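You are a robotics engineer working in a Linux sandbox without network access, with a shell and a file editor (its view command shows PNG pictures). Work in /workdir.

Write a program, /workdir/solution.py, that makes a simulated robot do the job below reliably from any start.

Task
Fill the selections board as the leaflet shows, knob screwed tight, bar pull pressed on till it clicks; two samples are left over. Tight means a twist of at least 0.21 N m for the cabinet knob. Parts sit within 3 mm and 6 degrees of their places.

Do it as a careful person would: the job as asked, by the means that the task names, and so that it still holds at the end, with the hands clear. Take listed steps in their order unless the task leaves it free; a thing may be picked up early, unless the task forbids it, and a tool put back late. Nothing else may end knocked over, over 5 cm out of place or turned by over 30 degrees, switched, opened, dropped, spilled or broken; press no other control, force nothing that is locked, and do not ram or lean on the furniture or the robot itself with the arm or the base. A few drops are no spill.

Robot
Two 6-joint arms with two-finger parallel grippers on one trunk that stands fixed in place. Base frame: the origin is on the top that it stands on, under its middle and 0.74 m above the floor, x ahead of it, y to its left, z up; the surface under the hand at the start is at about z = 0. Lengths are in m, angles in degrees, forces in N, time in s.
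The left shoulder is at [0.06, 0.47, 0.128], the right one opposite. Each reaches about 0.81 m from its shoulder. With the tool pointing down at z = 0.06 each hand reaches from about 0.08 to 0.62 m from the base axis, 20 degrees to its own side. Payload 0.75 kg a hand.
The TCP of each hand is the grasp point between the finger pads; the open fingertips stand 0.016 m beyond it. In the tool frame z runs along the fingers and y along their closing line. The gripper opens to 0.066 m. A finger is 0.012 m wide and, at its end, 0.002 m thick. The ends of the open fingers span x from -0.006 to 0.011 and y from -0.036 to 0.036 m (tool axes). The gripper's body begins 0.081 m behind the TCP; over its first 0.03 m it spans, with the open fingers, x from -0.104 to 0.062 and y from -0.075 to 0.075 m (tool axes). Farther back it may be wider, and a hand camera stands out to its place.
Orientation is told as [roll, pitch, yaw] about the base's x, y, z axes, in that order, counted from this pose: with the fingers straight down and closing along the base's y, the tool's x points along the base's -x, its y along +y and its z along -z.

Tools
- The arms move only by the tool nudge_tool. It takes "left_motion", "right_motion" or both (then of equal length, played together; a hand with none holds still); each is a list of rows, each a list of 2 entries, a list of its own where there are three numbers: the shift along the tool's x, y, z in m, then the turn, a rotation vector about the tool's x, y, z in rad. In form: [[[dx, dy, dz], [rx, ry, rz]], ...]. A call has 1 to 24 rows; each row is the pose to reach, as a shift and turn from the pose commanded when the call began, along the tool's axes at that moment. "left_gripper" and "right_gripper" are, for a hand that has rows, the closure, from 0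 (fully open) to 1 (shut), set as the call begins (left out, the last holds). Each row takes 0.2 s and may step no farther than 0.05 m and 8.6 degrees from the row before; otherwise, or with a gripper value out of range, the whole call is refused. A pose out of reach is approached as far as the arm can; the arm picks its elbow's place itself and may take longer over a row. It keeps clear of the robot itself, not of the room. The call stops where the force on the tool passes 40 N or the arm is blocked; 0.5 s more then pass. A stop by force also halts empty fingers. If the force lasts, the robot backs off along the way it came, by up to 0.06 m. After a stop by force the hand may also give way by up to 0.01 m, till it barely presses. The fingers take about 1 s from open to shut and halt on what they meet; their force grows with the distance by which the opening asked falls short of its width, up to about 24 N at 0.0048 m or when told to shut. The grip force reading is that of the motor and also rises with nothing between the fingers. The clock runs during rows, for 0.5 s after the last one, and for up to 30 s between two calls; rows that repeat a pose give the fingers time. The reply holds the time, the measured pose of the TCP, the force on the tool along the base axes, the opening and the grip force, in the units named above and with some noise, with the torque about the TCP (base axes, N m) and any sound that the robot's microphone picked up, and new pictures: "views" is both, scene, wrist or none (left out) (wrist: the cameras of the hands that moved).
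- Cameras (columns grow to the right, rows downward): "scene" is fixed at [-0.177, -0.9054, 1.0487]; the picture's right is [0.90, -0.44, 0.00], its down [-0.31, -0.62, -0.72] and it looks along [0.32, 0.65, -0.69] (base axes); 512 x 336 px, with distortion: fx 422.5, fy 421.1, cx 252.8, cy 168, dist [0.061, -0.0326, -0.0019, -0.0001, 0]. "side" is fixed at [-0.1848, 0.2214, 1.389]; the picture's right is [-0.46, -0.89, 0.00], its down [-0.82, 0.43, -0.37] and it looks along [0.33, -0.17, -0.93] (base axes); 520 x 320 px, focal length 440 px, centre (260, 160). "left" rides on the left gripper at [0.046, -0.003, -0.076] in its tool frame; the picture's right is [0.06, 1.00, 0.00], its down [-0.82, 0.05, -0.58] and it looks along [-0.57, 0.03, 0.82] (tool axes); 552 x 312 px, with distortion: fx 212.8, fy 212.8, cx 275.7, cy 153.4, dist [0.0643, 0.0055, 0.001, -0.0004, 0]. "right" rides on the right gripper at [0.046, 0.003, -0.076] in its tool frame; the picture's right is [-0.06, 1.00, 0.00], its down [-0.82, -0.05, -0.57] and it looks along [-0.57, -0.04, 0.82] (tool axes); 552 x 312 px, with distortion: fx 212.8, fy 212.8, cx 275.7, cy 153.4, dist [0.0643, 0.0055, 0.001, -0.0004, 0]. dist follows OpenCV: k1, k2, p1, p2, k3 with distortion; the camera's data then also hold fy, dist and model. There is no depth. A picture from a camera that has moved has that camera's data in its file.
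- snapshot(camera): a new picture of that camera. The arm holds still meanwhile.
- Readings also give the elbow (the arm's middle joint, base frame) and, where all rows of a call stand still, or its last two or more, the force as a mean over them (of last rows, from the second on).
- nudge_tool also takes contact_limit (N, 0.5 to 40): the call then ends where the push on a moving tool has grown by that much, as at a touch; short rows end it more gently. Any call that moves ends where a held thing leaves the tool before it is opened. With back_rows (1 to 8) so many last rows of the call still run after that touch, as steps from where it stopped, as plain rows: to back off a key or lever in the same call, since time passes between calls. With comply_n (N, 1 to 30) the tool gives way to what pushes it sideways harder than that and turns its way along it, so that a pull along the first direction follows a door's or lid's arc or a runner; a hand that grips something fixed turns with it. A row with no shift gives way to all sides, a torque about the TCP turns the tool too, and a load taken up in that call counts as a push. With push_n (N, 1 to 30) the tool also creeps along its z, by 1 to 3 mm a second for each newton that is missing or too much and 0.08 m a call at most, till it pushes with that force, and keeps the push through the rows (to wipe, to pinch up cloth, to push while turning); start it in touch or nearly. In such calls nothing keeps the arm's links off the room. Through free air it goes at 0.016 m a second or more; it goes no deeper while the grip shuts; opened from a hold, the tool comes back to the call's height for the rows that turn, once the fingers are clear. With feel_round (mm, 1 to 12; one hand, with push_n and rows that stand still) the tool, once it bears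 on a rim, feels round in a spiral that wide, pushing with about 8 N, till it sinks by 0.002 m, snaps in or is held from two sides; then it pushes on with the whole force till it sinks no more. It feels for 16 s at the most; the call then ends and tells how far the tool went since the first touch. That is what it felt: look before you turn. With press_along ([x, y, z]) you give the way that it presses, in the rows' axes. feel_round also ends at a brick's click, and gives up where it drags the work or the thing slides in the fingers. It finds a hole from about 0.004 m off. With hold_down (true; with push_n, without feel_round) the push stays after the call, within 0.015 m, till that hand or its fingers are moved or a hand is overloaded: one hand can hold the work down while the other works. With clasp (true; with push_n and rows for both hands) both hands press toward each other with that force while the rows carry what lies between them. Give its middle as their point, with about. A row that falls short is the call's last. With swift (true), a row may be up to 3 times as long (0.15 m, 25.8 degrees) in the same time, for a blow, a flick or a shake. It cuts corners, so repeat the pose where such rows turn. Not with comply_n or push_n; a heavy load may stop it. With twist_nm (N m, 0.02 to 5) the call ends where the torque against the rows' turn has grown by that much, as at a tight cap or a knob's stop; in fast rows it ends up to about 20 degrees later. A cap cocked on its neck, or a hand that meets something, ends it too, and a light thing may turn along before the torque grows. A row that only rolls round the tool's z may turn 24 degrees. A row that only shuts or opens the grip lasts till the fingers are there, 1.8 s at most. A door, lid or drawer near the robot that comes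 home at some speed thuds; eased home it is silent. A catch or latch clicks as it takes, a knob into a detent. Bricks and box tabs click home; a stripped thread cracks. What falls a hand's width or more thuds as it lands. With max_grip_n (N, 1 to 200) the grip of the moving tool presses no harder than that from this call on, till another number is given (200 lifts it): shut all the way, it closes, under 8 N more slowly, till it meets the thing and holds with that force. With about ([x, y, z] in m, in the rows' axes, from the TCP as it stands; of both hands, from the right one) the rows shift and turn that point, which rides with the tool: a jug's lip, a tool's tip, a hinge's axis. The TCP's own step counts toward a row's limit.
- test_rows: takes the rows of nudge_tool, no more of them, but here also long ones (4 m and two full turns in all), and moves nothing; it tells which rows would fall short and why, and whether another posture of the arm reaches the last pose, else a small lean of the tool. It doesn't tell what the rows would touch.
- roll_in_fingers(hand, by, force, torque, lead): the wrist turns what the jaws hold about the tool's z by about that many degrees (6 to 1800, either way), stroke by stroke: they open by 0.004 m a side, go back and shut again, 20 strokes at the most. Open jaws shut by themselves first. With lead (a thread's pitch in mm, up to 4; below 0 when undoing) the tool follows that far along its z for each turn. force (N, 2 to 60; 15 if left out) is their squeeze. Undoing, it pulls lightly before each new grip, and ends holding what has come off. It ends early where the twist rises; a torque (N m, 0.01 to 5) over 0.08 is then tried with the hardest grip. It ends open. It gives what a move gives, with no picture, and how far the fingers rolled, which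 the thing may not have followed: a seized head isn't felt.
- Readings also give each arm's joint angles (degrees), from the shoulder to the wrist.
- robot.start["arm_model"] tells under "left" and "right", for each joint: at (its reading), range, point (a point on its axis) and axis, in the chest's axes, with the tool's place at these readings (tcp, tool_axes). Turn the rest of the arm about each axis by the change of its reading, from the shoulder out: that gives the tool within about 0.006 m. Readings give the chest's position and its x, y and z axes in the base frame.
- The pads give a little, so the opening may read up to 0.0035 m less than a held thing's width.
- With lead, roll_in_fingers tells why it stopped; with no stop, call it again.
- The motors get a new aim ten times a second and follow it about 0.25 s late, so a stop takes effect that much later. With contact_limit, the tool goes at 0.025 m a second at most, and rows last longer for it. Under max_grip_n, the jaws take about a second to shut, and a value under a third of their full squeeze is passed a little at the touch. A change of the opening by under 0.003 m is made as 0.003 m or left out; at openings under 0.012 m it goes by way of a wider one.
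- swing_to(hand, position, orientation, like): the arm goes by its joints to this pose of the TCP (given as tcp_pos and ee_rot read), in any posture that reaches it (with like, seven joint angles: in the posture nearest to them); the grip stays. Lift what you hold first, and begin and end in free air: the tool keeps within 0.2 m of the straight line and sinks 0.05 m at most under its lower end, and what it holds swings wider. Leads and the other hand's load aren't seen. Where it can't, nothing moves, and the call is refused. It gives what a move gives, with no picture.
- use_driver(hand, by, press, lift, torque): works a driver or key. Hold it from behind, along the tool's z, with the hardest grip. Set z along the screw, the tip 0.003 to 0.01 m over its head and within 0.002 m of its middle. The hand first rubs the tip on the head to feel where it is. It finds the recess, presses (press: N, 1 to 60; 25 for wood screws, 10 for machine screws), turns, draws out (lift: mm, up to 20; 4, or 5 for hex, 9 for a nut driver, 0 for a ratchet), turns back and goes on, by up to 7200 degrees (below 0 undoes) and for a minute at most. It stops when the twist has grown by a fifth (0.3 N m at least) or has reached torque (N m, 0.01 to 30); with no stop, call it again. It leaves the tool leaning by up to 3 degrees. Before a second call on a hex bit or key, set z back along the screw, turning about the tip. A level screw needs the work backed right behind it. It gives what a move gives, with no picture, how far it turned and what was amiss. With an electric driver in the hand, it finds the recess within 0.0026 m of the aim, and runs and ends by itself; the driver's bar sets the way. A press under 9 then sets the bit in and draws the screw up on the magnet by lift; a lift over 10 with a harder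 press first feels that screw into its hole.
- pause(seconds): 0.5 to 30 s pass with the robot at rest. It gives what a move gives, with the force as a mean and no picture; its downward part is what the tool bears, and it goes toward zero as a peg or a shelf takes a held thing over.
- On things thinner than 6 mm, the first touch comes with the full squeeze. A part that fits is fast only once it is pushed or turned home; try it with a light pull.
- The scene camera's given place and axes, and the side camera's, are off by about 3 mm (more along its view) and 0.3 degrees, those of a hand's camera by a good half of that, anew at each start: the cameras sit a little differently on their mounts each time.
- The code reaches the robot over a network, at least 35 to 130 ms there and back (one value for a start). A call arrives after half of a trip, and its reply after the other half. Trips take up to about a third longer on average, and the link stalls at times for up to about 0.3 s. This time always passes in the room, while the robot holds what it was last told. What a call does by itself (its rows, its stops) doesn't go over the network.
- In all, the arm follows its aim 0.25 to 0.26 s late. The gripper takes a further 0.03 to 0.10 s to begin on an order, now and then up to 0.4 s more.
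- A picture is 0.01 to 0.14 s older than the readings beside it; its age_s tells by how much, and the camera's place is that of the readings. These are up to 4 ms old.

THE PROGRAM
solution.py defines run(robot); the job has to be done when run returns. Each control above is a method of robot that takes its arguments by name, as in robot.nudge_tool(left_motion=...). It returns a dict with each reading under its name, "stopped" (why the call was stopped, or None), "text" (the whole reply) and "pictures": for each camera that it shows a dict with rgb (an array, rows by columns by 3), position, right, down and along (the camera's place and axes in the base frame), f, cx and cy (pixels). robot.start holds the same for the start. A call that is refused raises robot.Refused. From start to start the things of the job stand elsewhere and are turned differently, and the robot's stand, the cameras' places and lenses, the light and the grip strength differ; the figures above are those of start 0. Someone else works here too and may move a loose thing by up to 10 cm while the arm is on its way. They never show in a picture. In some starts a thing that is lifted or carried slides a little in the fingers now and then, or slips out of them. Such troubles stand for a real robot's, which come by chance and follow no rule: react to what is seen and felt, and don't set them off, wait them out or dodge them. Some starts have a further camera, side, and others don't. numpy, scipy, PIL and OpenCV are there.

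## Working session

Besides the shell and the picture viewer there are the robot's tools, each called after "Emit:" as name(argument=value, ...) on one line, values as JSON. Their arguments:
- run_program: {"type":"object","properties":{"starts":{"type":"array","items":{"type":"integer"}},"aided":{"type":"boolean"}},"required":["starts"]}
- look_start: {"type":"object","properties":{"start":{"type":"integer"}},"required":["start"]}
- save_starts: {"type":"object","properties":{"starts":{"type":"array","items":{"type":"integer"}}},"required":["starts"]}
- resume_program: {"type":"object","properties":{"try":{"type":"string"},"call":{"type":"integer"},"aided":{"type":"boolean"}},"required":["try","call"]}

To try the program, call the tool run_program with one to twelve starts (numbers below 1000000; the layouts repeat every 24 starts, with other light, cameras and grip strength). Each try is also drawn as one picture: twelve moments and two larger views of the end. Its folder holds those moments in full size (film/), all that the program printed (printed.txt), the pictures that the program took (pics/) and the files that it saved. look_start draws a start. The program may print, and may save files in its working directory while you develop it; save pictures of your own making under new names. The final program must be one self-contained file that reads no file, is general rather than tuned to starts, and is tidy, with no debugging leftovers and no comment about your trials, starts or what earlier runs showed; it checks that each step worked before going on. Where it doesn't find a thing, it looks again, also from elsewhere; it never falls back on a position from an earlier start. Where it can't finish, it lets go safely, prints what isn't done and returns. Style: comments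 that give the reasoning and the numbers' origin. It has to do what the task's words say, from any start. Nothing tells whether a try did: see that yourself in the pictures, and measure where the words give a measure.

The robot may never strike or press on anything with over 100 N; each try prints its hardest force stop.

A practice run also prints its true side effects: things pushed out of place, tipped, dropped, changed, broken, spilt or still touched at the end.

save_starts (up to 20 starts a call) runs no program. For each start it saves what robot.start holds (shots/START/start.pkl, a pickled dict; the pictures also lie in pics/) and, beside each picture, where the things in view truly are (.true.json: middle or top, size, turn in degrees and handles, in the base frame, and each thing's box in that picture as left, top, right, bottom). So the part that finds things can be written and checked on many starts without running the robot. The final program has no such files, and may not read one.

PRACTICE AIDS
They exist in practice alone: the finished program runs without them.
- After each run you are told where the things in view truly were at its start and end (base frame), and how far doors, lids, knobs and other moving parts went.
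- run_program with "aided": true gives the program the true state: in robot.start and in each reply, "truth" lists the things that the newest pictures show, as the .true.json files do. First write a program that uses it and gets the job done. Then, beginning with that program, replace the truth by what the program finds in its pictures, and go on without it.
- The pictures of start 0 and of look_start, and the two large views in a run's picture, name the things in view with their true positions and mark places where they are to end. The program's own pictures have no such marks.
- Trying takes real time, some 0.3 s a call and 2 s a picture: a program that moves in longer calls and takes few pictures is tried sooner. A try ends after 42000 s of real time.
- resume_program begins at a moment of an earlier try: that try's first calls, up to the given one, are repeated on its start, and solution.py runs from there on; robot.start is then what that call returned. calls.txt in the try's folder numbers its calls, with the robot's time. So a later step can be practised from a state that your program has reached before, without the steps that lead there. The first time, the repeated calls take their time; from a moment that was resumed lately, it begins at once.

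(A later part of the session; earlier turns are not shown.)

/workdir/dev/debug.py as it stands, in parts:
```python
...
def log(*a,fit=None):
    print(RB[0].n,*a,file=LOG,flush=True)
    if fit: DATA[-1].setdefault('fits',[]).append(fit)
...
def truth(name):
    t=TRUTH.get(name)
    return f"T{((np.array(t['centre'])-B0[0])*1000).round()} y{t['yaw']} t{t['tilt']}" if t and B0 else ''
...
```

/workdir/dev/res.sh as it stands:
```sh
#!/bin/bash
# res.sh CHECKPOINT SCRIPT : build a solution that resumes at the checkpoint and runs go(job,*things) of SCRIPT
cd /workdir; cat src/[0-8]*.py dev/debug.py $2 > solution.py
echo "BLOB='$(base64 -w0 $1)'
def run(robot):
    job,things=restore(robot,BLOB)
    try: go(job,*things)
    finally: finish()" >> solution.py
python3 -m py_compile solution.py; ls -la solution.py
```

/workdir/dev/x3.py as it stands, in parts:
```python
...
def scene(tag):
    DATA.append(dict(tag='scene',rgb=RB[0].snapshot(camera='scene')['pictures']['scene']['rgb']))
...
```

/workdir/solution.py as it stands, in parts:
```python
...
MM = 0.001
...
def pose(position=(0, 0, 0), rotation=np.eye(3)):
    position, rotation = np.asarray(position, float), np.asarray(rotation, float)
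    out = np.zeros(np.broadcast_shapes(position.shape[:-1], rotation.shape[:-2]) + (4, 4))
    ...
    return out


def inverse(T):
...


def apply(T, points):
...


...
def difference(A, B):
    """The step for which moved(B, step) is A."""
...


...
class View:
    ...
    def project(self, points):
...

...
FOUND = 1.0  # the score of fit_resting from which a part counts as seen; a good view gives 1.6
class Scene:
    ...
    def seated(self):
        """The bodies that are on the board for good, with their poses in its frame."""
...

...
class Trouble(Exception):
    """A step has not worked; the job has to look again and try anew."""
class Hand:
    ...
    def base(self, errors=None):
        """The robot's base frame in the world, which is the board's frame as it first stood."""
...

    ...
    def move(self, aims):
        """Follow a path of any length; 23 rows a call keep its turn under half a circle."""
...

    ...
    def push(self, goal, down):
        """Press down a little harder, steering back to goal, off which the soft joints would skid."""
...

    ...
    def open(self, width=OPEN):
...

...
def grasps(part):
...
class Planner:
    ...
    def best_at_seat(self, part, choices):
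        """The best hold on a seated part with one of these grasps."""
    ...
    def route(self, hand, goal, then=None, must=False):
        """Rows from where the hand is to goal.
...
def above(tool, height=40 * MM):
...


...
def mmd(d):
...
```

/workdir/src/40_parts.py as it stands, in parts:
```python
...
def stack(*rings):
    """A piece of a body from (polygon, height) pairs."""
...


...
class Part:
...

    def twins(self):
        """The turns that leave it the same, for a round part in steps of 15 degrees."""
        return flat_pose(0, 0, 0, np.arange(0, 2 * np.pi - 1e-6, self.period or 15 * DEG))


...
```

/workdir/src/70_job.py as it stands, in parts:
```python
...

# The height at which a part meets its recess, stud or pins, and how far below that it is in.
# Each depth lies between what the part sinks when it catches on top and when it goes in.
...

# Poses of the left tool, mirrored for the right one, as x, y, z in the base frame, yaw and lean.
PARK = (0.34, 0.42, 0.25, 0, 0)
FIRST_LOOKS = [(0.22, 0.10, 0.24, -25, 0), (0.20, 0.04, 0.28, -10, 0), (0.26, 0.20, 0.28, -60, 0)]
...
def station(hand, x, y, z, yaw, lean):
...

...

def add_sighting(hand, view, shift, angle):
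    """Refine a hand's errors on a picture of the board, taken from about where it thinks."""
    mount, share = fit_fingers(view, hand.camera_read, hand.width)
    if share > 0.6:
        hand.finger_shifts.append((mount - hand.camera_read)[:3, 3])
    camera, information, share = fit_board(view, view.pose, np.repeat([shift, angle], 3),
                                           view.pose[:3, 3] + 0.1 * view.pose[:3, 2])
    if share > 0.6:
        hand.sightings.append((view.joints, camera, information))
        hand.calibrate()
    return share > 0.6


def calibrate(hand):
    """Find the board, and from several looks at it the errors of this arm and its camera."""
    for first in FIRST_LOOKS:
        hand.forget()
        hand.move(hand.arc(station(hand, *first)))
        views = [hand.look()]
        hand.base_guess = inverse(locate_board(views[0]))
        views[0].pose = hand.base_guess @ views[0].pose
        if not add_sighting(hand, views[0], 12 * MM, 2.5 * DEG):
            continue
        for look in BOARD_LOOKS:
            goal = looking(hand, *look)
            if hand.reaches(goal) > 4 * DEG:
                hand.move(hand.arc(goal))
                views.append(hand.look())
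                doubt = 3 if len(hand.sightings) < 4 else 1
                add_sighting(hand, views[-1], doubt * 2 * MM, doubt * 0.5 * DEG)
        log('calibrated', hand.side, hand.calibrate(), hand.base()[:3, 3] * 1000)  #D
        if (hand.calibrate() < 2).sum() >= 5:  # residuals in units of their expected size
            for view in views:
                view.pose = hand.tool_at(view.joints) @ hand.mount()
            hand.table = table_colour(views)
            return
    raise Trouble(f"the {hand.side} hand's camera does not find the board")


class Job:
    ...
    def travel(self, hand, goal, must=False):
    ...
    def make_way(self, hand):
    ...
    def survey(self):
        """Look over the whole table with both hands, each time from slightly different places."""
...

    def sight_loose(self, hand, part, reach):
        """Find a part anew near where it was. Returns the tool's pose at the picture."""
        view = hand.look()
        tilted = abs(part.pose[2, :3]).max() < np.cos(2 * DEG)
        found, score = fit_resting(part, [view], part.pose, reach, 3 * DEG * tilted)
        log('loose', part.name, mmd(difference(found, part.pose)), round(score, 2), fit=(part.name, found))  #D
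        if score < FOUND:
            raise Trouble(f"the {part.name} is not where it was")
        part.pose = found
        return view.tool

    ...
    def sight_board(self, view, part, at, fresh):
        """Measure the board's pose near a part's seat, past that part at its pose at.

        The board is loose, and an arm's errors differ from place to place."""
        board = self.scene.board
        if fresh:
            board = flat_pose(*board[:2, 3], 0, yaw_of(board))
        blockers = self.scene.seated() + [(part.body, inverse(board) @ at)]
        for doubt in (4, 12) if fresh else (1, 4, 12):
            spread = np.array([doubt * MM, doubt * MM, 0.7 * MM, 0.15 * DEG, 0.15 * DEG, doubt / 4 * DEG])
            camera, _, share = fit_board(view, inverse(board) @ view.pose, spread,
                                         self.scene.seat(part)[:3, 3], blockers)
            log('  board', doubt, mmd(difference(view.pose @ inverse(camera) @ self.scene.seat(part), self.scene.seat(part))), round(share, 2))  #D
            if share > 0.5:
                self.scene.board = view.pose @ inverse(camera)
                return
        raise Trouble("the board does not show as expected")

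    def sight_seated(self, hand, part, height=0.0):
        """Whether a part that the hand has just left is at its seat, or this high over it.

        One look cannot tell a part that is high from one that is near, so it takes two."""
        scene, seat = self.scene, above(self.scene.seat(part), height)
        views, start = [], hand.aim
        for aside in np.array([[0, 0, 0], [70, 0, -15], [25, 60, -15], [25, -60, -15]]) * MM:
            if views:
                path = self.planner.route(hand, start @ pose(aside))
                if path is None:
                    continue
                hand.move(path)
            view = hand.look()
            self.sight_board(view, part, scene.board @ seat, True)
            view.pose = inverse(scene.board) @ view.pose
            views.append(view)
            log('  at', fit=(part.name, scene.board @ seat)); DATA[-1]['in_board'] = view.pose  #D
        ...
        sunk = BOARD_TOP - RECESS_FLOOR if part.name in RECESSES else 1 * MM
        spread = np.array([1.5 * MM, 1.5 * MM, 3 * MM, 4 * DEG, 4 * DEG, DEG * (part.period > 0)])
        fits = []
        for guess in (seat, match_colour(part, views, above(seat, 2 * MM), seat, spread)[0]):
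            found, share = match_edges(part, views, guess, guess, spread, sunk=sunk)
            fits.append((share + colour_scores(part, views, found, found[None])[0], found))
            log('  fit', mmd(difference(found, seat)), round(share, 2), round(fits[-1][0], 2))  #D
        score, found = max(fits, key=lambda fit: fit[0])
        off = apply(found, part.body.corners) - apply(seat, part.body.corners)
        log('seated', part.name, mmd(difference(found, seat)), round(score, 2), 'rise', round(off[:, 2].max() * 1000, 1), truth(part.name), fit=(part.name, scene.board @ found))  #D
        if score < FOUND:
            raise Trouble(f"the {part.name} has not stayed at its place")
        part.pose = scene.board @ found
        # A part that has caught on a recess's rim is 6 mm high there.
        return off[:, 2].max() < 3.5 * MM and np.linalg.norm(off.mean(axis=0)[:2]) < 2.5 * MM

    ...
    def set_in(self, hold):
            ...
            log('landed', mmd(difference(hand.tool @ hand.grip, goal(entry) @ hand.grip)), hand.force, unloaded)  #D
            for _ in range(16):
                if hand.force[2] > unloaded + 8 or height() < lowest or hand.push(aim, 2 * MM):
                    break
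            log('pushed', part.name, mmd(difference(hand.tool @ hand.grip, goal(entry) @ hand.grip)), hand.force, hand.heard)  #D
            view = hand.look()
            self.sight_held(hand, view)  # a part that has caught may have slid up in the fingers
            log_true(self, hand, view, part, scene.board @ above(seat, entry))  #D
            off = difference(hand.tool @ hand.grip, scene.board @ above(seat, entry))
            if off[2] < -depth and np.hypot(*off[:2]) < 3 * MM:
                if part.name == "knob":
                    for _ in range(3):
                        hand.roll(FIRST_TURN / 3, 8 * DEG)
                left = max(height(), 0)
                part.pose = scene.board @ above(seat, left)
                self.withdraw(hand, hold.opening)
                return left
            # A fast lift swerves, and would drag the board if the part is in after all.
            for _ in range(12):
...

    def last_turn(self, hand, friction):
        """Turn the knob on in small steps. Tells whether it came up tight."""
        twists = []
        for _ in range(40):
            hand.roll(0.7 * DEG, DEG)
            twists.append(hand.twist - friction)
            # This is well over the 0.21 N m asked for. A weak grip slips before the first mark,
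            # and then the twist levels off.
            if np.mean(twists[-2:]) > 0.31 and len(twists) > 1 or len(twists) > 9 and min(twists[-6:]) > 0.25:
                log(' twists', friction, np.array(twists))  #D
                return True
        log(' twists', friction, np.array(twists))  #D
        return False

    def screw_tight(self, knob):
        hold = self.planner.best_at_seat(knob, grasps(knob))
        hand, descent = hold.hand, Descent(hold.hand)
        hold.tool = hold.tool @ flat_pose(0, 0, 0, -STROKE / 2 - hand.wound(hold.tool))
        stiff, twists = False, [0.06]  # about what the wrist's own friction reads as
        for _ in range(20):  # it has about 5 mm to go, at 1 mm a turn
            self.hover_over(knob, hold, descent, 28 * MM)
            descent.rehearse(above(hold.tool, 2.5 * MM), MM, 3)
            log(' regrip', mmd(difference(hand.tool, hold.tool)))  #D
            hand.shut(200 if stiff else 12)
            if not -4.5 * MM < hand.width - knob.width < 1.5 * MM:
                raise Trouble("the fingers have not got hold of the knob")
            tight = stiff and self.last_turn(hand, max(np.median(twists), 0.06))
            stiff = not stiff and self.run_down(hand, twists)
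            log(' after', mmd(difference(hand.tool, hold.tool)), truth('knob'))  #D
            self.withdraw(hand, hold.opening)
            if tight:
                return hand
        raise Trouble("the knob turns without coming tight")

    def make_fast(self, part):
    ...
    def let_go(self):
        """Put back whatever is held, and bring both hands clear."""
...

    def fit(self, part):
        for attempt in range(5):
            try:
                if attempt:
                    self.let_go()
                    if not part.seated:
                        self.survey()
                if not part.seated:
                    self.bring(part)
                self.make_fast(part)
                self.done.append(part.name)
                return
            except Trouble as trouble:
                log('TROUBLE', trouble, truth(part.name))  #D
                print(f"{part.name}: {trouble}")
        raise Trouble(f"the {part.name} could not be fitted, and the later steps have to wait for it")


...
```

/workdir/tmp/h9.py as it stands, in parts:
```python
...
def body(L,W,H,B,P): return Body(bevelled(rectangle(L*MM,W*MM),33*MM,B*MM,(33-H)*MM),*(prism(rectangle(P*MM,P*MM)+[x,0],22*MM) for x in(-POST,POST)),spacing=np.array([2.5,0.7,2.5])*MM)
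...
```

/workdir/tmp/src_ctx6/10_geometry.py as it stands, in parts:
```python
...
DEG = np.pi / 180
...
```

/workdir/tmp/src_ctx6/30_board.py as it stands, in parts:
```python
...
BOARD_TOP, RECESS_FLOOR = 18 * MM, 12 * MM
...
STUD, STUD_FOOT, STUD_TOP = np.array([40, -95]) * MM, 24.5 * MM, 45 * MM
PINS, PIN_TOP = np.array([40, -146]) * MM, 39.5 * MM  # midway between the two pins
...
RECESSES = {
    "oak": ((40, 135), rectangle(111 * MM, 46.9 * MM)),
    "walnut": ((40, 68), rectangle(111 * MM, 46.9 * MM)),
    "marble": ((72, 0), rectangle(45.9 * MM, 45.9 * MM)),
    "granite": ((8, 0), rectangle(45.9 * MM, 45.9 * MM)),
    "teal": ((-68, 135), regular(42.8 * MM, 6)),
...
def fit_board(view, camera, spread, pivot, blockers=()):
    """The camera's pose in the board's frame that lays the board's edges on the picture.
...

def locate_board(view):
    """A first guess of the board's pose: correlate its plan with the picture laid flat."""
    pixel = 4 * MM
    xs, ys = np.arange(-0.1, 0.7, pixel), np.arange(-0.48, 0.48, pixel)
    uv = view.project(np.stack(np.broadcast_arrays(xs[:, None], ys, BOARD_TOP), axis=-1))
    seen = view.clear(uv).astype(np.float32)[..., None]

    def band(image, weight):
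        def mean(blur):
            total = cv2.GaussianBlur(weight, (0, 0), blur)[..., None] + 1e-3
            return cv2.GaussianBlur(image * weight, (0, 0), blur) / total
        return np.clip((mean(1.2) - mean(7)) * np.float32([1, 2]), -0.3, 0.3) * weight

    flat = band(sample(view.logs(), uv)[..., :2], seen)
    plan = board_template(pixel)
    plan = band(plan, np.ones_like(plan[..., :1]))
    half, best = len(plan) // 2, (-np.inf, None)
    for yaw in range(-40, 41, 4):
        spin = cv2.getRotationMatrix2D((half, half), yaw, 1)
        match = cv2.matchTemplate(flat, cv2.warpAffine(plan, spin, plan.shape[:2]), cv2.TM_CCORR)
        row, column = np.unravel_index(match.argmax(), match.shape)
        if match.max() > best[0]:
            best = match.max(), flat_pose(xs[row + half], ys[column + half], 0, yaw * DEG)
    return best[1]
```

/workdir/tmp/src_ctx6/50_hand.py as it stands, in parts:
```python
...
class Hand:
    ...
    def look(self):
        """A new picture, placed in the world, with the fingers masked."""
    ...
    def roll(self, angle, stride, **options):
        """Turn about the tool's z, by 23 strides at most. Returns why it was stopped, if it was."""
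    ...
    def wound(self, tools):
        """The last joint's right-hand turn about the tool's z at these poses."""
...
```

```bash
cd /workdir; for r in 024_start2 024_start5 024_start9 024_start12; do echo $r; grep -E "pushed|kin |twists|TROUBLE|!!|seated" runs/$r/log.txt | sed -E 's/ +/ /g' | cut -c1-200; done
```

```text
024_start2
127 pushed backplate [ 1.4 -0.1 -0.7 0.1 0. -0.2] [ 4.5 4.5 11.8] 
128 kin [ 1.5 -0.6 -0.6 0.1 0. -0.2] seen [ 1.5 -0.4 -0.6 0.1 0. -0.2] 0.71
146 pushed backplate [ 0.4 0.5 -19.4 0.3 -0. 0. ] [2.5 4.1 1.7] 
147 kin [ 0.4 -0.3 -18.6 -0.1 -0. 0. ] seen [ 0.8 -0.5 -18.5 -0.2 0.2 0.1] 0.67
153 seated backplate [ 0.4 -0.2 0.1 1.1 -0.2 -0. ] 1.86 rise 0.4 T[ 39. -97. 30.] y73.0 t0
179 pushed knob [-0.3 -0.1 -4.3 0. 0.1 0.1] [ 2.8 2.5 12. ] 
180 kin [ 0.5 -0.7 -4.2 -0.5 -0.9 0.1] seen [ 0.6 -0.6 -4. -0.5 -0.9 0.1] 0.76
189 seated knob [ 0.3 0.7 1.5 2.1 -0.2 -0. ] 1.64 rise 2.0 T[ 39. -96. 55.] y-150.0 t0
316 !! nudge_tool ['stopped in row 4 (right hand): the torque grew by the amount asked; the commanded pose is now the measured one']
345 twists 0.06276730249455993 [-0.08 0.15 0.19 0.18 0.17 0.17 0.23 0.19 0.2 0.27 0.21 0.27 0.28 0.3 0.35]
351 seated knob [ 0.5 -0.4 0. -0.2 -0.9 0. ] 1.59 rise 0.3 T[ 39. -96. 50.] y96.0 t0
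404 pushed pull [-0.5 0.7 -7.4 0.1 -0.1 0. ] [-4.6 -3.2 11.6] 
405 kin [-0.5 0.7 -6.9 0.1 -0.1 -0.1] seen [-0.7 0.7 -7. 0. -0.1 -0.1] 0.89
411 seated pull [ 0.6 0.5 -1.9 0.8 0.4 -0.2] 1.84 rise -1.4 T[ 38. -147. 48.] y89.0 t0
428 !! nudge_tool ['heard: snap']
434 seated pull [-0. -0.3 -0.1 -1.4 0.1 -0.1] 1.73 rise 0.2 T[ 38. -147. 47.] y90.0 t0
024_start5
128 pushed backplate [ -0.5 -0.5 -18.7 0.2 0. 0.2] [-4.9 -6.3 -0.1] 
129 kin [ -0.7 -0.5 -18.2 0.2 0.1 0.2] seen [ -0.4 -0.5 -18.2 0.1 0.1 0.2] 0.86
135 seated backplate [-0.5 -0.3 0.5 0.6 -0.1 -0. ] 1.85 rise 0.6 T[ 40. -95. 30.] y64.0 t0
142 TROUBLE the knob is not where it was T[ 47. -401. 15.] y154.0 t0
235 pushed knob [ 0.2 0.2 1. 0.1 -0. 0. ] [ 2. 3. 11.9] 
236 kin [-0.3 0.2 1. 0.1 0. 0. ] seen [-0.2 0.5 1. 0.1 0. 0. ] 0.97
244 pushed knob [-0.5 0.8 0.8 0.2 -0. 0. ] [ 0.3 2. 11.4] 
245 kin [-0.7 0.5 0.9 -0. -0.2 -0. ] seen [-0.6 0.5 1.1 -0. -0.2 -0. ] 0.97
261 pushed knob [ 0.5 -0.4 -3.1 0.1 0. -0.1] [-1.4 -1.3 13.2] 
262 kin [ 0.3 -0.6 -3.6 -0.4 -0.9 -0.2] seen [ 0.5 -0.4 -3.5 -0.4 -0.9 -0.1] 0.95
271 seated knob [ 0.1 0.5 0.5 1.1 -0.1 -0. ] 1.54 rise 0.8 T[ 40. -95. 55.] y50.0 t0
394 !! nudge_tool ['stopped in row 6 (right hand): the torque grew by the amount asked; the commanded pose is now the measured one']
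420 twists 0.06 [0.07 0.15 0.14 0.14 0.18 0.16 0.2 0.21 0.25 0.26 0.28 0.26 0.29 0.3 ]
426 seated knob [ 0.3 -0.2 0.5 -0.3 -0.5 -0. ] 1.59 rise 0.6 T[ 39. -95. 50.] y-66.0 t0
491 pushed pull [ 2.1 -0. 1.8 0.3 -0.1 -0.4] [ 2.8 1.9 14.4] 
492 kin [ 1.5 0. 0.6 0.2 1.4 -0.2] seen [ 1.5 0. 0.8 0.2 1.4 -0.2] 0.9
512 pushed pull [-0.3 0.8 -6.7 -0.1 -0.1 -0. ] [-4.1 -3.7 14.1] 
513 kin [-0.6 0.9 -6.5 -0.1 0.2 -0.1] seen [-0.8 0.8 -6.5 -0.2 0.2 -0.1] 0.92
519 seated pull [ 0.5 0.2 -1.9 0.1 0.3 -0.3] 1.83 rise -1.7 T[ 39. -147. 48.] y90.0 t0
536 !! nudge_tool ['heard: snap']
542 seated pull [ 0.1 -0.1 0.3 -1. -0.7 -0.7] 1.76 rise 1.0 T[ 39. -146. 47.] y90.0 t0
024_start9
134 pushed backplate [ -0. 0.2 -17.6 0. -0. -0.1] [-1.5 0.2 4.5] 
135 kin [ 0.3 0.3 -17.1 -0.4 -0. -0.1] seen [ 0.6 0.4 -17. -0.4 0. -0. ] 0.78
141 seated backplate [ 0.5 0.5 0.4 0.9 0.2 -0. ] 1.86 rise 0.6 T[ 41. -95. 30.] y-71.0 t0
169 pushed knob [ 0. -1. -3.4 0. -0. -0.1] [-4.6 -7.1 11.8] 
170 kin [ 0.1 -0.4 -3.8 -0. -0.2 -0.1] seen [ 0.2 -0.4 -4. 0. -0.3 -0.1] 0.84
179 seated knob [-0.1 1. 0.3 1.6 0. -0. ] 1.63 rise 0.8 T[ 40. -95. 55.] y-134.0 t0
296 !! nudge_tool ['stopped in row 13 (right hand): the torque grew by the amount asked; the commanded pose is now the measured one']
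315 twists 0.06 [-0.02 0.08 0.26 0.26 0.4 ]
321 seated knob [ 0.3 -0. 0.2 0. -0.8 0. ] 1.65 rise 0.4 T[ 40. -95. 49.] y76.0 t0
328 TROUBLE the pull is not where it was T[-330. -219. 7.] y-149.0 t90
445 pushed pull [-0.7 0.8 -6.9 0.1 -0. 0.3] [-0.9 0.4 13.8] 
446 kin [-0.8 0.6 -7.2 0.1 0.4 -0.1] seen [-0.8 0.5 -7.1 0. 0.5 -0.1] 0.93
452 seated pull [ 0.4 -0.6 -1.3 -1.1 0.2 -0.3] 1.9 rise -1.0 T[ 40. -146. 48.] y90.0 t0
467 !! nudge_tool ['heard: snap']
473 seated pull [0.1 0.2 0.6 0.4 0.4 0.2] 1.79 rise 1.0 T[ 40. -146. 47.] y90.0 t0
024_start12
126 pushed backplate [ 0.1 0.3 -18.2 -0.2 0.1 -0. ] [-0.6 -0.9 3.1] 
127 kin [ -0.3 -0.1 -17.8 -0.5 0.1 -0. ] seen [ -0.1 -0.1 -17.8 -0.5 0.1 -0. ] 0.89
133 seated backplate [-0.2 0.1 0.4 0.4 0.2 0. ] 1.83 rise 0.5 T[ 40. -95. 30.] y52.0 t0
145 !! nudge_tool ['stopped in row 5 (right hand): the held thing left the tool; the commanded pose is now the measured one']
145 TROUBLE the knob has slipped out of the fingers T[ 66. -318. 15.] y-15.0 t0
241 pushed knob [ 0.1 0.5 -3.9 0.2 -0. -0. ] [-3.3 -5.7 11.9] 
242 kin [-0.2 -0.1 -4.2 0. -0.2 0. ] seen [-0. -0. -4. 0.1 -0.2 0.1] 0.97
251 seated knob [ 0.1 0.3 0.1 0.9 -0. 0. ] 1.62 rise 0.4 T[ 40. -95. 55.] y-119.0 t0
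373 !! nudge_tool ['stopped in row 6 (right hand): the torque grew by the amount asked; the commanded pose is now the measured one']
396 twists 0.06 [0.02 0.19 0.19 0.21 0.26 0.27 0.22 0.28 0.27 0.3 0.32]
402 seated knob [-0.2 -0.3 0. -0.7 -0. 0. ] 1.57 rise 0.2 T[ 39. -96. 50.] y126.0 t0
471 pushed pull [-0.4 0.4 -7.2 -0. 0.2 -0.1] [ 1.7 2.8 11.8] 
472 kin [-0.7 0.7 -6.9 -0.1 0.4 -0.1] seen [-0.6 0.6 -6.7 -0.2 0.4 -0.1] 0.97
478 seated pull [ 0.5 -0.1 -1.5 -0.3 -0. -0.2] 1.86 rise -1.5 T[ 39. -147. 48.] y-90.0 t0
492 !! nudge_tool ['heard: snap']
498 seated pull [ 0. 0.3 0.9 0.7 -0.2 -0.3] 1.8 rise 1.1 T[ 39. -147. 47.] y-90.0 t0
```

```bash
cd /workdir && ls runs/024_start5/*.bin runs/024_start2/*.bin && grep -E "stroke|after|regrip" runs/024_start5/log.txt | tail -n 14 | cut -c1-220; cat > tmp/r1.py <<'E'
def last_turn(self,hand,friction):
    for k in range(70):
        hand.roll(0.7*DEG,DEG)
        if k%5==0: hand.look()
        log(k,round(hand.twist,3),round(float(hand.wound(hand.tool))/DEG,1),hand.width,hand.force,hand.heard,truth('knob') if k%5==0 else '')
    return True
Job.last_turn=last_turn
def go(job,part):
    job.make_fast(part)
E
dev/res.sh runs/024_start5/ck_*make_fast_knob.bin tmp/r1.py
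```

```text
runs/024_start2/ck_112_set_in_backplate.bin
runs/024_start2/ck_153_fit_knob.bin
runs/024_start2/ck_153_make_fast_backplate.bin
runs/024_start2/ck_166_set_in_knob.bin
runs/024_start2/ck_189_make_fast_knob.bin
runs/024_start2/ck_351_fit_pull.bin
runs/024_start2/ck_386_set_in_pull.bin
runs/024_start2/ck_411_make_fast_pull.bin
runs/024_start2/ck_95_fit_backplate.bin
runs/024_start5/ck_108_set_in_backplate.bin
runs/024_start5/ck_135_fit_knob.bin
runs/024_start5/ck_135_make_fast_backplate.bin
runs/024_start5/ck_225_set_in_knob.bin
runs/024_start5/ck_271_make_fast_knob.bin
runs/024_start5/ck_426_fit_pull.bin
runs/024_start5/ck_484_set_in_pull.bin
runs/024_start5/ck_519_make_fast_pull.bin
runs/024_start5/ck_95_fit_backplate.bin
362  stroke None 0.039 0.0307 [3.5 4.9 2.3] T[ 39. -95.  51.] y43.0 t0
363  stroke None -0.027 0.0305 [-1.6 -2.3  1.4] T[ 39. -95.  51.] y-45.0 t0
364  stroke None 0.008 0.0305 [5.1 6.9 4.4] T[ 39. -95.  50.] y-137.0 t0
364  after [ 0.1 -0.6 -0.6  0.1  0.1 84.4] T[ 39. -95.  50.] y-137.0 t0
375  regrip [-0.7  0.2  2.1  0.2  0.   0. ]
377  stroke None 0.004 0.0307 [-0.7 -2.   0.5] T[ 39. -95.  50.] y132.0 t0
378  stroke None 0.034 0.0305 [0.2 1.1 1.8] T[ 39. -95.  50.] y44.0 t0
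379  stroke None 0.012 0.0305 [4.3 5.7 3.8] T[ 39. -95.  50.] y-47.0 t0
379  after [ 0.1  0.1 -1.   0.1 -0.  84.1] T[ 39. -95.  50.] y-47.0 t0
392  regrip [ 0.1  0.1  1.9  0.2 -0.1  0. ]
394  stroke stopped in row 6 (right hand): the torque grew by the amount asked; the commanded pose is now the measured one -0.161 0.0305 [-1.3 -1.4 -1.3] T[ 39. -95.  50.] y-59.0 t0
394  after [ -1.    0.5   1.2   0.    0.1 -19.8] T[ 39. -95.  50.] y-59.0 t0
405  regrip [-0.1  0.1  2.3  0.2  0.   0. ]
420  after [-0.4  0.2  1.3 -0.   0.1 -7.3] T[ 39. -95.  50.] y-66.0 t0
-rw-r--r-- 1 agent agent 1286537 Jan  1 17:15 solution.py
```

Emit:
resume_program(try="024_start5", call=271, aided=true)

```text
start 5: the program ran to its end; ended at 818 s after 206 calls; force stops 0; side effects: none; picture: runs/025_start5/film.png
truly, at the start (base frame, m): oak flooring sample middle [0.505, 0.291, 0.01], turned -93.0 degrees; walnut flooring sample middle [0.344, 0.219, 0.01], turned -92.0 degrees; marble counter sample middle [0.273, 0.384, 0.01], turned -71.0 degrees; granite counter sample middle [0.116, 0.219, 0.01], turned 14.0 degrees; teal hexagon tile middle [0.548, -0.295, 0.009], turned -79.0 degrees; orange hexagon tile middle [0.449, -0.263, 0.009], turned 92.0 degrees; green paint puck middle [0.053, -0.219, 0.009], turned 26.0 degrees; blue paint puck middle [0.039, -0.108, 0.009], turned 42.0 degrees; yellow paint puck middle [0.136, -0.118, 0.009], turned -98.0 degrees; knob backplate middle [0.316, -0.278, 0.005], turned 19.0 degrees; cabinet knob middle [0.314, -0.339, 0.015], turned 151.0 degrees; bar pull middle [0.23, -0.487, 0.007], turned 145.0 degrees; selections board middle [0.305, -0.01, 0.023], turned -90.0 degrees; ash flooring sample middle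 [0.36, 0.3, 0.01], turned -90.0 degrees; pink paint puck middle [0.222, -0.31, 0.009], turned -90.0 degrees; selections leaflet middle [0.61, -0.004, 0.133], turned -92.0 degrees
truly, at the end (base frame, m): oak flooring sample middle [0.505, 0.291, 0.01], turned -93.0 degrees; walnut flooring sample middle [0.344, 0.219, 0.01], turned -92.0 degrees; marble counter sample middle [0.273, 0.384, 0.01], turned -71.0 degrees; granite counter sample middle [0.116, 0.219, 0.01], turned 14.0 degrees; teal hexagon tile middle [0.548, -0.295, 0.009], turned -79.0 degrees; orange hexagon tile middle [0.449, -0.263, 0.009], turned 92.0 degrees; green paint puck middle [0.053, -0.219, 0.009], turned 26.0 degrees; blue paint puck middle [0.039, -0.108, 0.009], turned 42.0 degrees; yellow paint puck middle [0.136, -0.118, 0.009], turned -98.0 degrees; knob backplate middle [0.344, -0.106, 0.03], turned 64.0 degrees; cabinet knob middle [0.345, -0.105, 0.049], turned -76.0 degrees; bar pull middle [0.23, -0.487, 0.007], turned 145.0 degrees; selections board middle [0.305, -0.01, 0.023], turned -90.0 degrees; selections leaflet middle [0.61, -0.004, 0.133], turned -92.0 degrees; pink paint puck middle [0.222, -0.31, 0.009], turned -90.0 degrees; ash flooring sample middle [0.36, 0.3, 0.01], turned -90.0 degrees
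calls 477
```

```bash
cd /workdir && grep -A75 "stroke stopped" runs/025_start5/log.txt | grep -v lead | sed -E 's/ +/ /g' | cut -c1-110 | awk '{printf "%s | ", $0} NR%2==0{print ""}' | head -45
```

```text
373 stroke stopped in row 21 (right hand): the torque grew by the amount asked; the commanded pose is now the  | 373 after [ 0.3 -0.2 0.7 -0. 0.2 96.4] T[ 40. -95. 50.] y-61.0 t0 | 
381 board 4 [-0.6 -0.5 0.1 -0. 0.1 -0.1] 0.98 | 385 regrip [ 0.7 -0.3 2.7 0. -0.1 0.1] | 
388 0 0.072 -138.0 0.0305 [-3.6 -4.7 4.1] T[ 40. -95. 50.] y-61.0 t0 | 389 1 0.251 -138.0 0.0305 [0.1 0.3 5.4]  | 
390 2 0.272 -137.7 0.0305 [0.3 0.2 5.8]  | 391 3 0.293 -137.0 0.0305 [1.3 0.4 5.2]  | 
392 4 0.281 -136.3 0.0305 [ 1.5 -0.3 4.3]  | 394 5 0.292 -135.8 0.0305 [-3.8 -5.4 3.1] T[ 40. -95. 50.] y-63.0 t0 | 
395 6 0.309 -135.3 0.0305 [-4.1 -6.3 4.3]  | 396 7 0.338 -134.5 0.0305 [-2.9 -6.4 3.5]  | 
397 8 0.309 -134.2 0.0305 [-3.8 -7.1 3.7]  | 398 9 0.35 -133.5 0.0305 [-3.8 -5.6 3.7]  | 
400 10 0.358 -132.8 0.0305 [-4.1 -6.1 4.1] T[ 40. -95. 50.] y-66.0 t0 | 401 11 0.37 -132.4 0.0305 [0.3 0. 6. ]  | 
402 12 0.391 -131.5 0.0305 [ 1. -0.7 5.4]  | 403 13 0.422 -131.2 0.0305 [ 0.9 -1.2 5.3]  | 
404 14 0.422 -130.5 0.0305 [-0.6 -0.6 5.2]  | 406 15 0.433 -129.9 0.0305 [1.3 0.2 5.6] T[ 40. -95. 50.] y-69.0 t0 | 
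407 16 0.42 -129.3 0.0305 [ 0.1 -0.6 5.2]  | 408 17 0.536 -128.5 0.0305 [0.6 1. 5.9]  | 
409 18 0.442 -127.5 0.0305 [-2.8 -7. 3.3]  | 410 19 0.442 -127.0 0.0305 [-3.6 -5.2 3.6]  | 
412 20 0.423 -126.3 0.0307 [-2.9 -6.7 3.7] T[ 40. -95. 49.] y-70.0 t0 | 413 21 0.499 -126.2 0.0307 [-2.4 -4.2 4.2]  | 
414 22 0.452 -124.9 0.0307 [-4. -5.8 2.6]  | 415 23 0.521 -124.5 0.0307 [-2.8 -5.1 4.1]  | 
416 24 0.443 -123.4 0.0307 [-3.7 -6.1 1.9]  | 418 25 0.479 -122.9 0.0307 [-3.9 -5.2 3.8] T[ 40. -95. 49.] y-71.0 t0 | 
419 26 0.425 -121.9 0.0307 [-2.6 -5.5 2.6]  | 420 27 0.463 -121.4 0.0307 [-2.6 -4.1 4.2]  | 
421 28 0.373 -120.3 0.0307 [-4.5 -7.3 0.5]  | 422 29 0.414 -119.5 0.0307 [-0.7 -1.5 5.5]  | 
424 30 0.431 -119.3 0.0307 [-3. -4.4 4.3] T[ 40. -95. 49.] y-71.0 t0 | 425 31 0.313 -117.7 0.0307 [3.2 4.1 9.2]  | 
426 32 0.399 -117.3 0.0307 [1.5 1.2 6.4]  | 427 33 0.333 -116.3 0.0307 [0.3 0.1 5.6]  | 
428 34 0.306 -115.4 0.0307 [-0.1 -1.3 3.2]  | 430 35 0.306 -114.7 0.0305 [-4.1 -4.6 2.5] T[ 40. -95. 49.] y-72.0 t0 | 
431 36 0.252 -113.9 0.0305 [-3.5 -4.5 3.8]  | 432 37 0.253 -113.1 0.0305 [-4.1 -4.7 3. ]  | 
433 38 0.192 -112.4 0.0302 [-3.6 -5. 3.6]  | 434 39 0.193 -111.6 0.0302 [-4.5 -4.8 3.6]  | 
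436 40 0.194 -110.8 0.0302 [-2.9 -5.3 3.9] T[ 40. -95. 49.] y-72.0 t0 | 437 41 0.087 -109.8 0.0302 [-3.9 -5.3 3.2]  | 
438 42 0.193 -108.9 0.0302 [-3. -4.2 3. ]  | 439 43 0.148 -108.5 0.0302 [-3.2 -3.7 3.8]  | 
440 44 0.226 -108.2 0.0302 [-2. -3.2 3.9]  | 442 45 0.223 -107.2 0.03 [3.9 4.8 9.5] T[ 40. -95. 49.] y-72.0 t0 | 
443 46 0.264 -106.8 0.03 [-3.7 -5.3 3.7]  | 444 47 0.363 -106.6 0.03 [-3.4 -3.9 4.8]  | 
445 48 0.317 -105.9 0.03 [ 0. -0.7 1.6]  | 446 49 0.387 -105.3 0.03 [-0.3 -1.3 2.7]  | 
448 50 0.36 -104.9 0.03 [ 0.9 -1.2 3.7] T[ 40. -95. 49.] y-72.0 t0 | 449 51 0.428 -104.7 0.03 [0.6 0.1 3.1]  | 
450 52 0.498 -103.9 0.03 [0. 0.7 5.6]  | 451 53 0.544 -103.6 0.03 [1.1 0.5 3.8]  | 
452 54 0.477 -102.8 0.03 [-1.1 -1. 2.8]  | 454 55 0.559 -102.4 0.03 [1.4 0.5 5.1] T[ 40. -95. 49.] y-73.0 t0 | 
455 56 0.568 -101.8 0.03 [1. 0.2 5.9]  | 456 57 0.521 -100.8 0.0302 [-0.2 -1.1 4.2]  | 
457 58 0.658 -100.6 0.0302 [2.2 0.7 5.7]  | 458 59 0.672 -100.3 0.0302 [0.6 1. 3.5]  | 
460 60 0.656 -99.5 0.0302 [ 0.5 -0.6 2.7] T[ 40. -95. 49.] y-74.0 t0 | 461 61 0.631 -98.7 0.0302 [-4.2 -7. 1.3]  | 
462 62 0.733 -98.3 0.0302 [-3.4 -4.3 1.9]  | 463 63 0.747 -97.9 0.0302 [4. 4. 8.]  | 
464 64 0.708 -96.9 0.0302 [6.5 7.3 8.4]  | 466 65 0.594 -95.5 0.0302 [ 1.1 -0.8 4.3] T[ 40. -95. 49.] y-76.0 t0 | 
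467 66 0.577 -95.0 0.0302 [2.5 1.6 5.9]  | 468 67 0.498 -93.9 0.0305 [-3.7 -5.9 2.8]  | 
```

```bash
cd /workdir && python3 - <<'E'
p='src/70_job.py';s=open(p).read()
a=s.index("# The height at which a part meets");b=s.index("# Poses of the left tool")
s=s[:a]+'''# The height at which a part meets its recess, stud or pins, and how far below that it counts as
# in: about half of what it sinks by a light push. The knob sinks 4 mm, then its thread holds it up.
ENTRY = {"backplate": (STUD_TOP, 10 * MM), "knob": (STUD_TOP, 1.6 * MM), "pull": (PIN_TOP, 4 * MM),
         **dict.fromkeys(RECESSES, (BOARD_TOP, 2.5 * MM))}

'''+s[b:]
s=s.replace('''            off = difference(hand.tool @ hand.grip, scene.board @ above(seat, entry))
            if off[2] < -depth and np.hypot(*off[:2]) < 3 * MM:
''','''            rise, aside = part.off(hand.tool @ hand.grip, scene.board @ seat)
            log('  rise', round((rise - entry) * 1000, 1), round(aside * 1000, 1))  #D
            if rise < entry - depth and aside < 3 * MM:
''')
s=s.replace('''        off = apply(found, part.body.corners) - apply(seat, part.body.corners)
        log('seated', part.name, mmd(difference(found, seat)), round(score, 2), 'rise', round(off[:, 2].max() * 1000, 1), truth(part.name), fit=(part.name, scene.board @ found))  #D
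        if score < FOUND:
            raise''','''        rise, aside = part.off(found, seat)
        log('seated', part.name, mmd(difference(found, seat)), round(score, 2), 'rise', round(rise * 1000, 1), truth(part.name), fit=(part.name, scene.board @ found))  #D
        if score < FOUND:
            part.seated = False
            raise''')
s=s.replace("return off[:, 2].max() < 3.5 * MM and np.linalg.norm(off.mean(axis=0)[:2]) < 2.5 * MM","return rise < 3.5 * MM and aside < 2.5 * MM")
s=s.replace("for aside in np.array([[0, 0, 0], [70","for step in np.array([[0, 0, 0], [70").replace("start @ pose(aside))","start @ pose(step))")
a=s.index("    def last_turn");b=s.index("    def screw_tight")
s=s[:a]+'''    def last_turn(self, hand, friction):
        """Turn the knob on in small steps. Tells whether it came up tight."""
        twists = [0.0]
        for _ in range(60):
            hand.roll(0.7 * DEG, DEG)
            twists.append(hand.twist - friction)
            if min(twists[-2:]) > 0.33:  # a single reading can be 0.1 N m too high
                break
        log(' twists', friction, np.array(twists))  #D
        # A weak grip slips before that mark. This is still well over the 0.21 N m asked for.
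        return np.minimum(twists[1:], twists[:-1]).max() > 0.27

'''+s[b:]
s=s.replace('''    def fit(self, part):
        for attempt in range(5):
            try:
                if attempt:
                    self.let_go()
                    if not part.seated:
                        self.survey()
''','''    def take_stock(self, part):
        """After a trouble, find out anew where things are."""
        self.let_go()
        self.find_board()
        if part.seated:
            hold = self.planner.best_at_seat(part, grasps(part))
            hold.hand.open()
            self.travel(hold.hand, above(hold.tool, 50 * MM))
            self.sight_seated(hold.hand, part, 2 * MM)
        else:
            self.survey()

    def fit(self, part):
        for attempt in range(6):
            try:
                if attempt:
                    self.take_stock(part)
''')
s=s.replace('''    def sight_loose(self''','''    def find_board(self):
        """Find the board from above, in case it has been moved by more than a close look can follow."""
        for hand in self.hands:
            self.make_way(hand)
            for look in FIRST_LOOKS:
                path = self.planner.route(hand, station(hand, *look))
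                if path is None:
                    continue
                hand.move(path)
                view = hand.look()
                for guess in (self.scene.board, locate_board(view, hand.base())):
                    camera, _, share = fit_board(view, inverse(guess) @ view.pose, level_spread(12 * MM, 3 * DEG),
                                                 np.zeros(3), self.scene.seated())
                    log('find board', mmd(difference(view.pose @ inverse(camera), self.scene.board)), share)  #D
                    if share > 0.6:
                        self.scene.board = view.pose @ inverse(camera)
                        return
        raise Trouble("the board is not to be seen")

    def sight_loose(self''')
s=s.replace('''            spread = np.array([doubt * MM, doubt * MM, 0.7 * MM, 0.15 * DEG, 0.15 * DEG, doubt / 4 * DEG])
            camera, _, share = fit_board(view, inverse(board) @ view.pose, spread,
''','''            camera, _, share = fit_board(view, inverse(board) @ view.pose, level_spread(doubt * MM, doubt / 4 * DEG),
''')
s=s.replace('''def add_sighting(''','''def level_spread(shift, angle):
    """How far off a look at the board may be that has slid by this much, but still lies level."""
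    return np.array([shift, shift, 0.7 * MM, 0.15 * DEG, 0.15 * DEG, angle])


def add_sighting(''')
s=s.replace("inverse(locate_board(views[0]))","inverse(locate_board(views[0], pose()))")
open(p,'w').write(s)
p='src/30_board.py';s=open(p).read()
s=s.replace('''def locate_board(view):
    """A first guess of the board's pose: correlate its plan with the picture laid flat."""''','''def locate_board(view, base):
    """A first guess of the board's pose, ahead of base: match its plan with the picture laid flat."""''')
s=s.replace("uv = view.project(np.stack(np.broadcast_arrays(xs[:, None], ys, BOARD_TOP), axis=-1))","uv = view.project(apply(base, np.stack(np.broadcast_arrays(xs[:, None], ys, BOARD_TOP), axis=-1)))")
s=s.replace("    return best[1]","    return base @ best[1]")
open(p,'w').write(s)
p='src/40_parts.py';s=open(p).read()
s=s.replace('''    def twins(self):''','''    def off(self, T, seat):
        """At T, how far its highest corner is above where it belongs, and its middle beside that."""
        gaps = apply(T, self.body.corners) - apply(seat, self.body.corners)
        return gaps[:, 2].max(), np.linalg.norm(gaps.mean(axis=0)[:2])

    def twins(self):''')
open(p,'w').write(s)
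E
grep -n "def take_stock" -A12 src/70_job.py | head -3; dev/mk.sh; cat > dev/sum.sh <<'E'
#!/bin/bash
# short digest of debug runs
cd /workdir
for r in runs/$1_start*; do echo "== $r $(grep -c . $r/log.txt)"; grep -E "TROUBLE|!!|MISSING|refused|skips|find board" $r/log.txt | grep -vE "heard: snap|torque grew" | sed -E 's/ +/ /g' | cut -c1-170; echo "tries: $(grep pushed $r/log.txt | awk '{print substr($3,1,4)}' | uniq -c | awk '{printf "%s%s ",$2,$1}') takes: $(grep -c ' take ' $r/log.txt)"; grep twists $r/log.txt | sed -E 's/ +/ /g' | awk '{print "twist n",NF-3,$(NF-1),$NF}'; done
E
chmod +x dev/sum.sh; python3 -c "
import ast;ast.parse(open('/workdir/solution.py').read())"
```

```text
494:    def take_stock(self, part):
495-        """After a trouble, find out anew where things are."""
496-        self.let_go()
```

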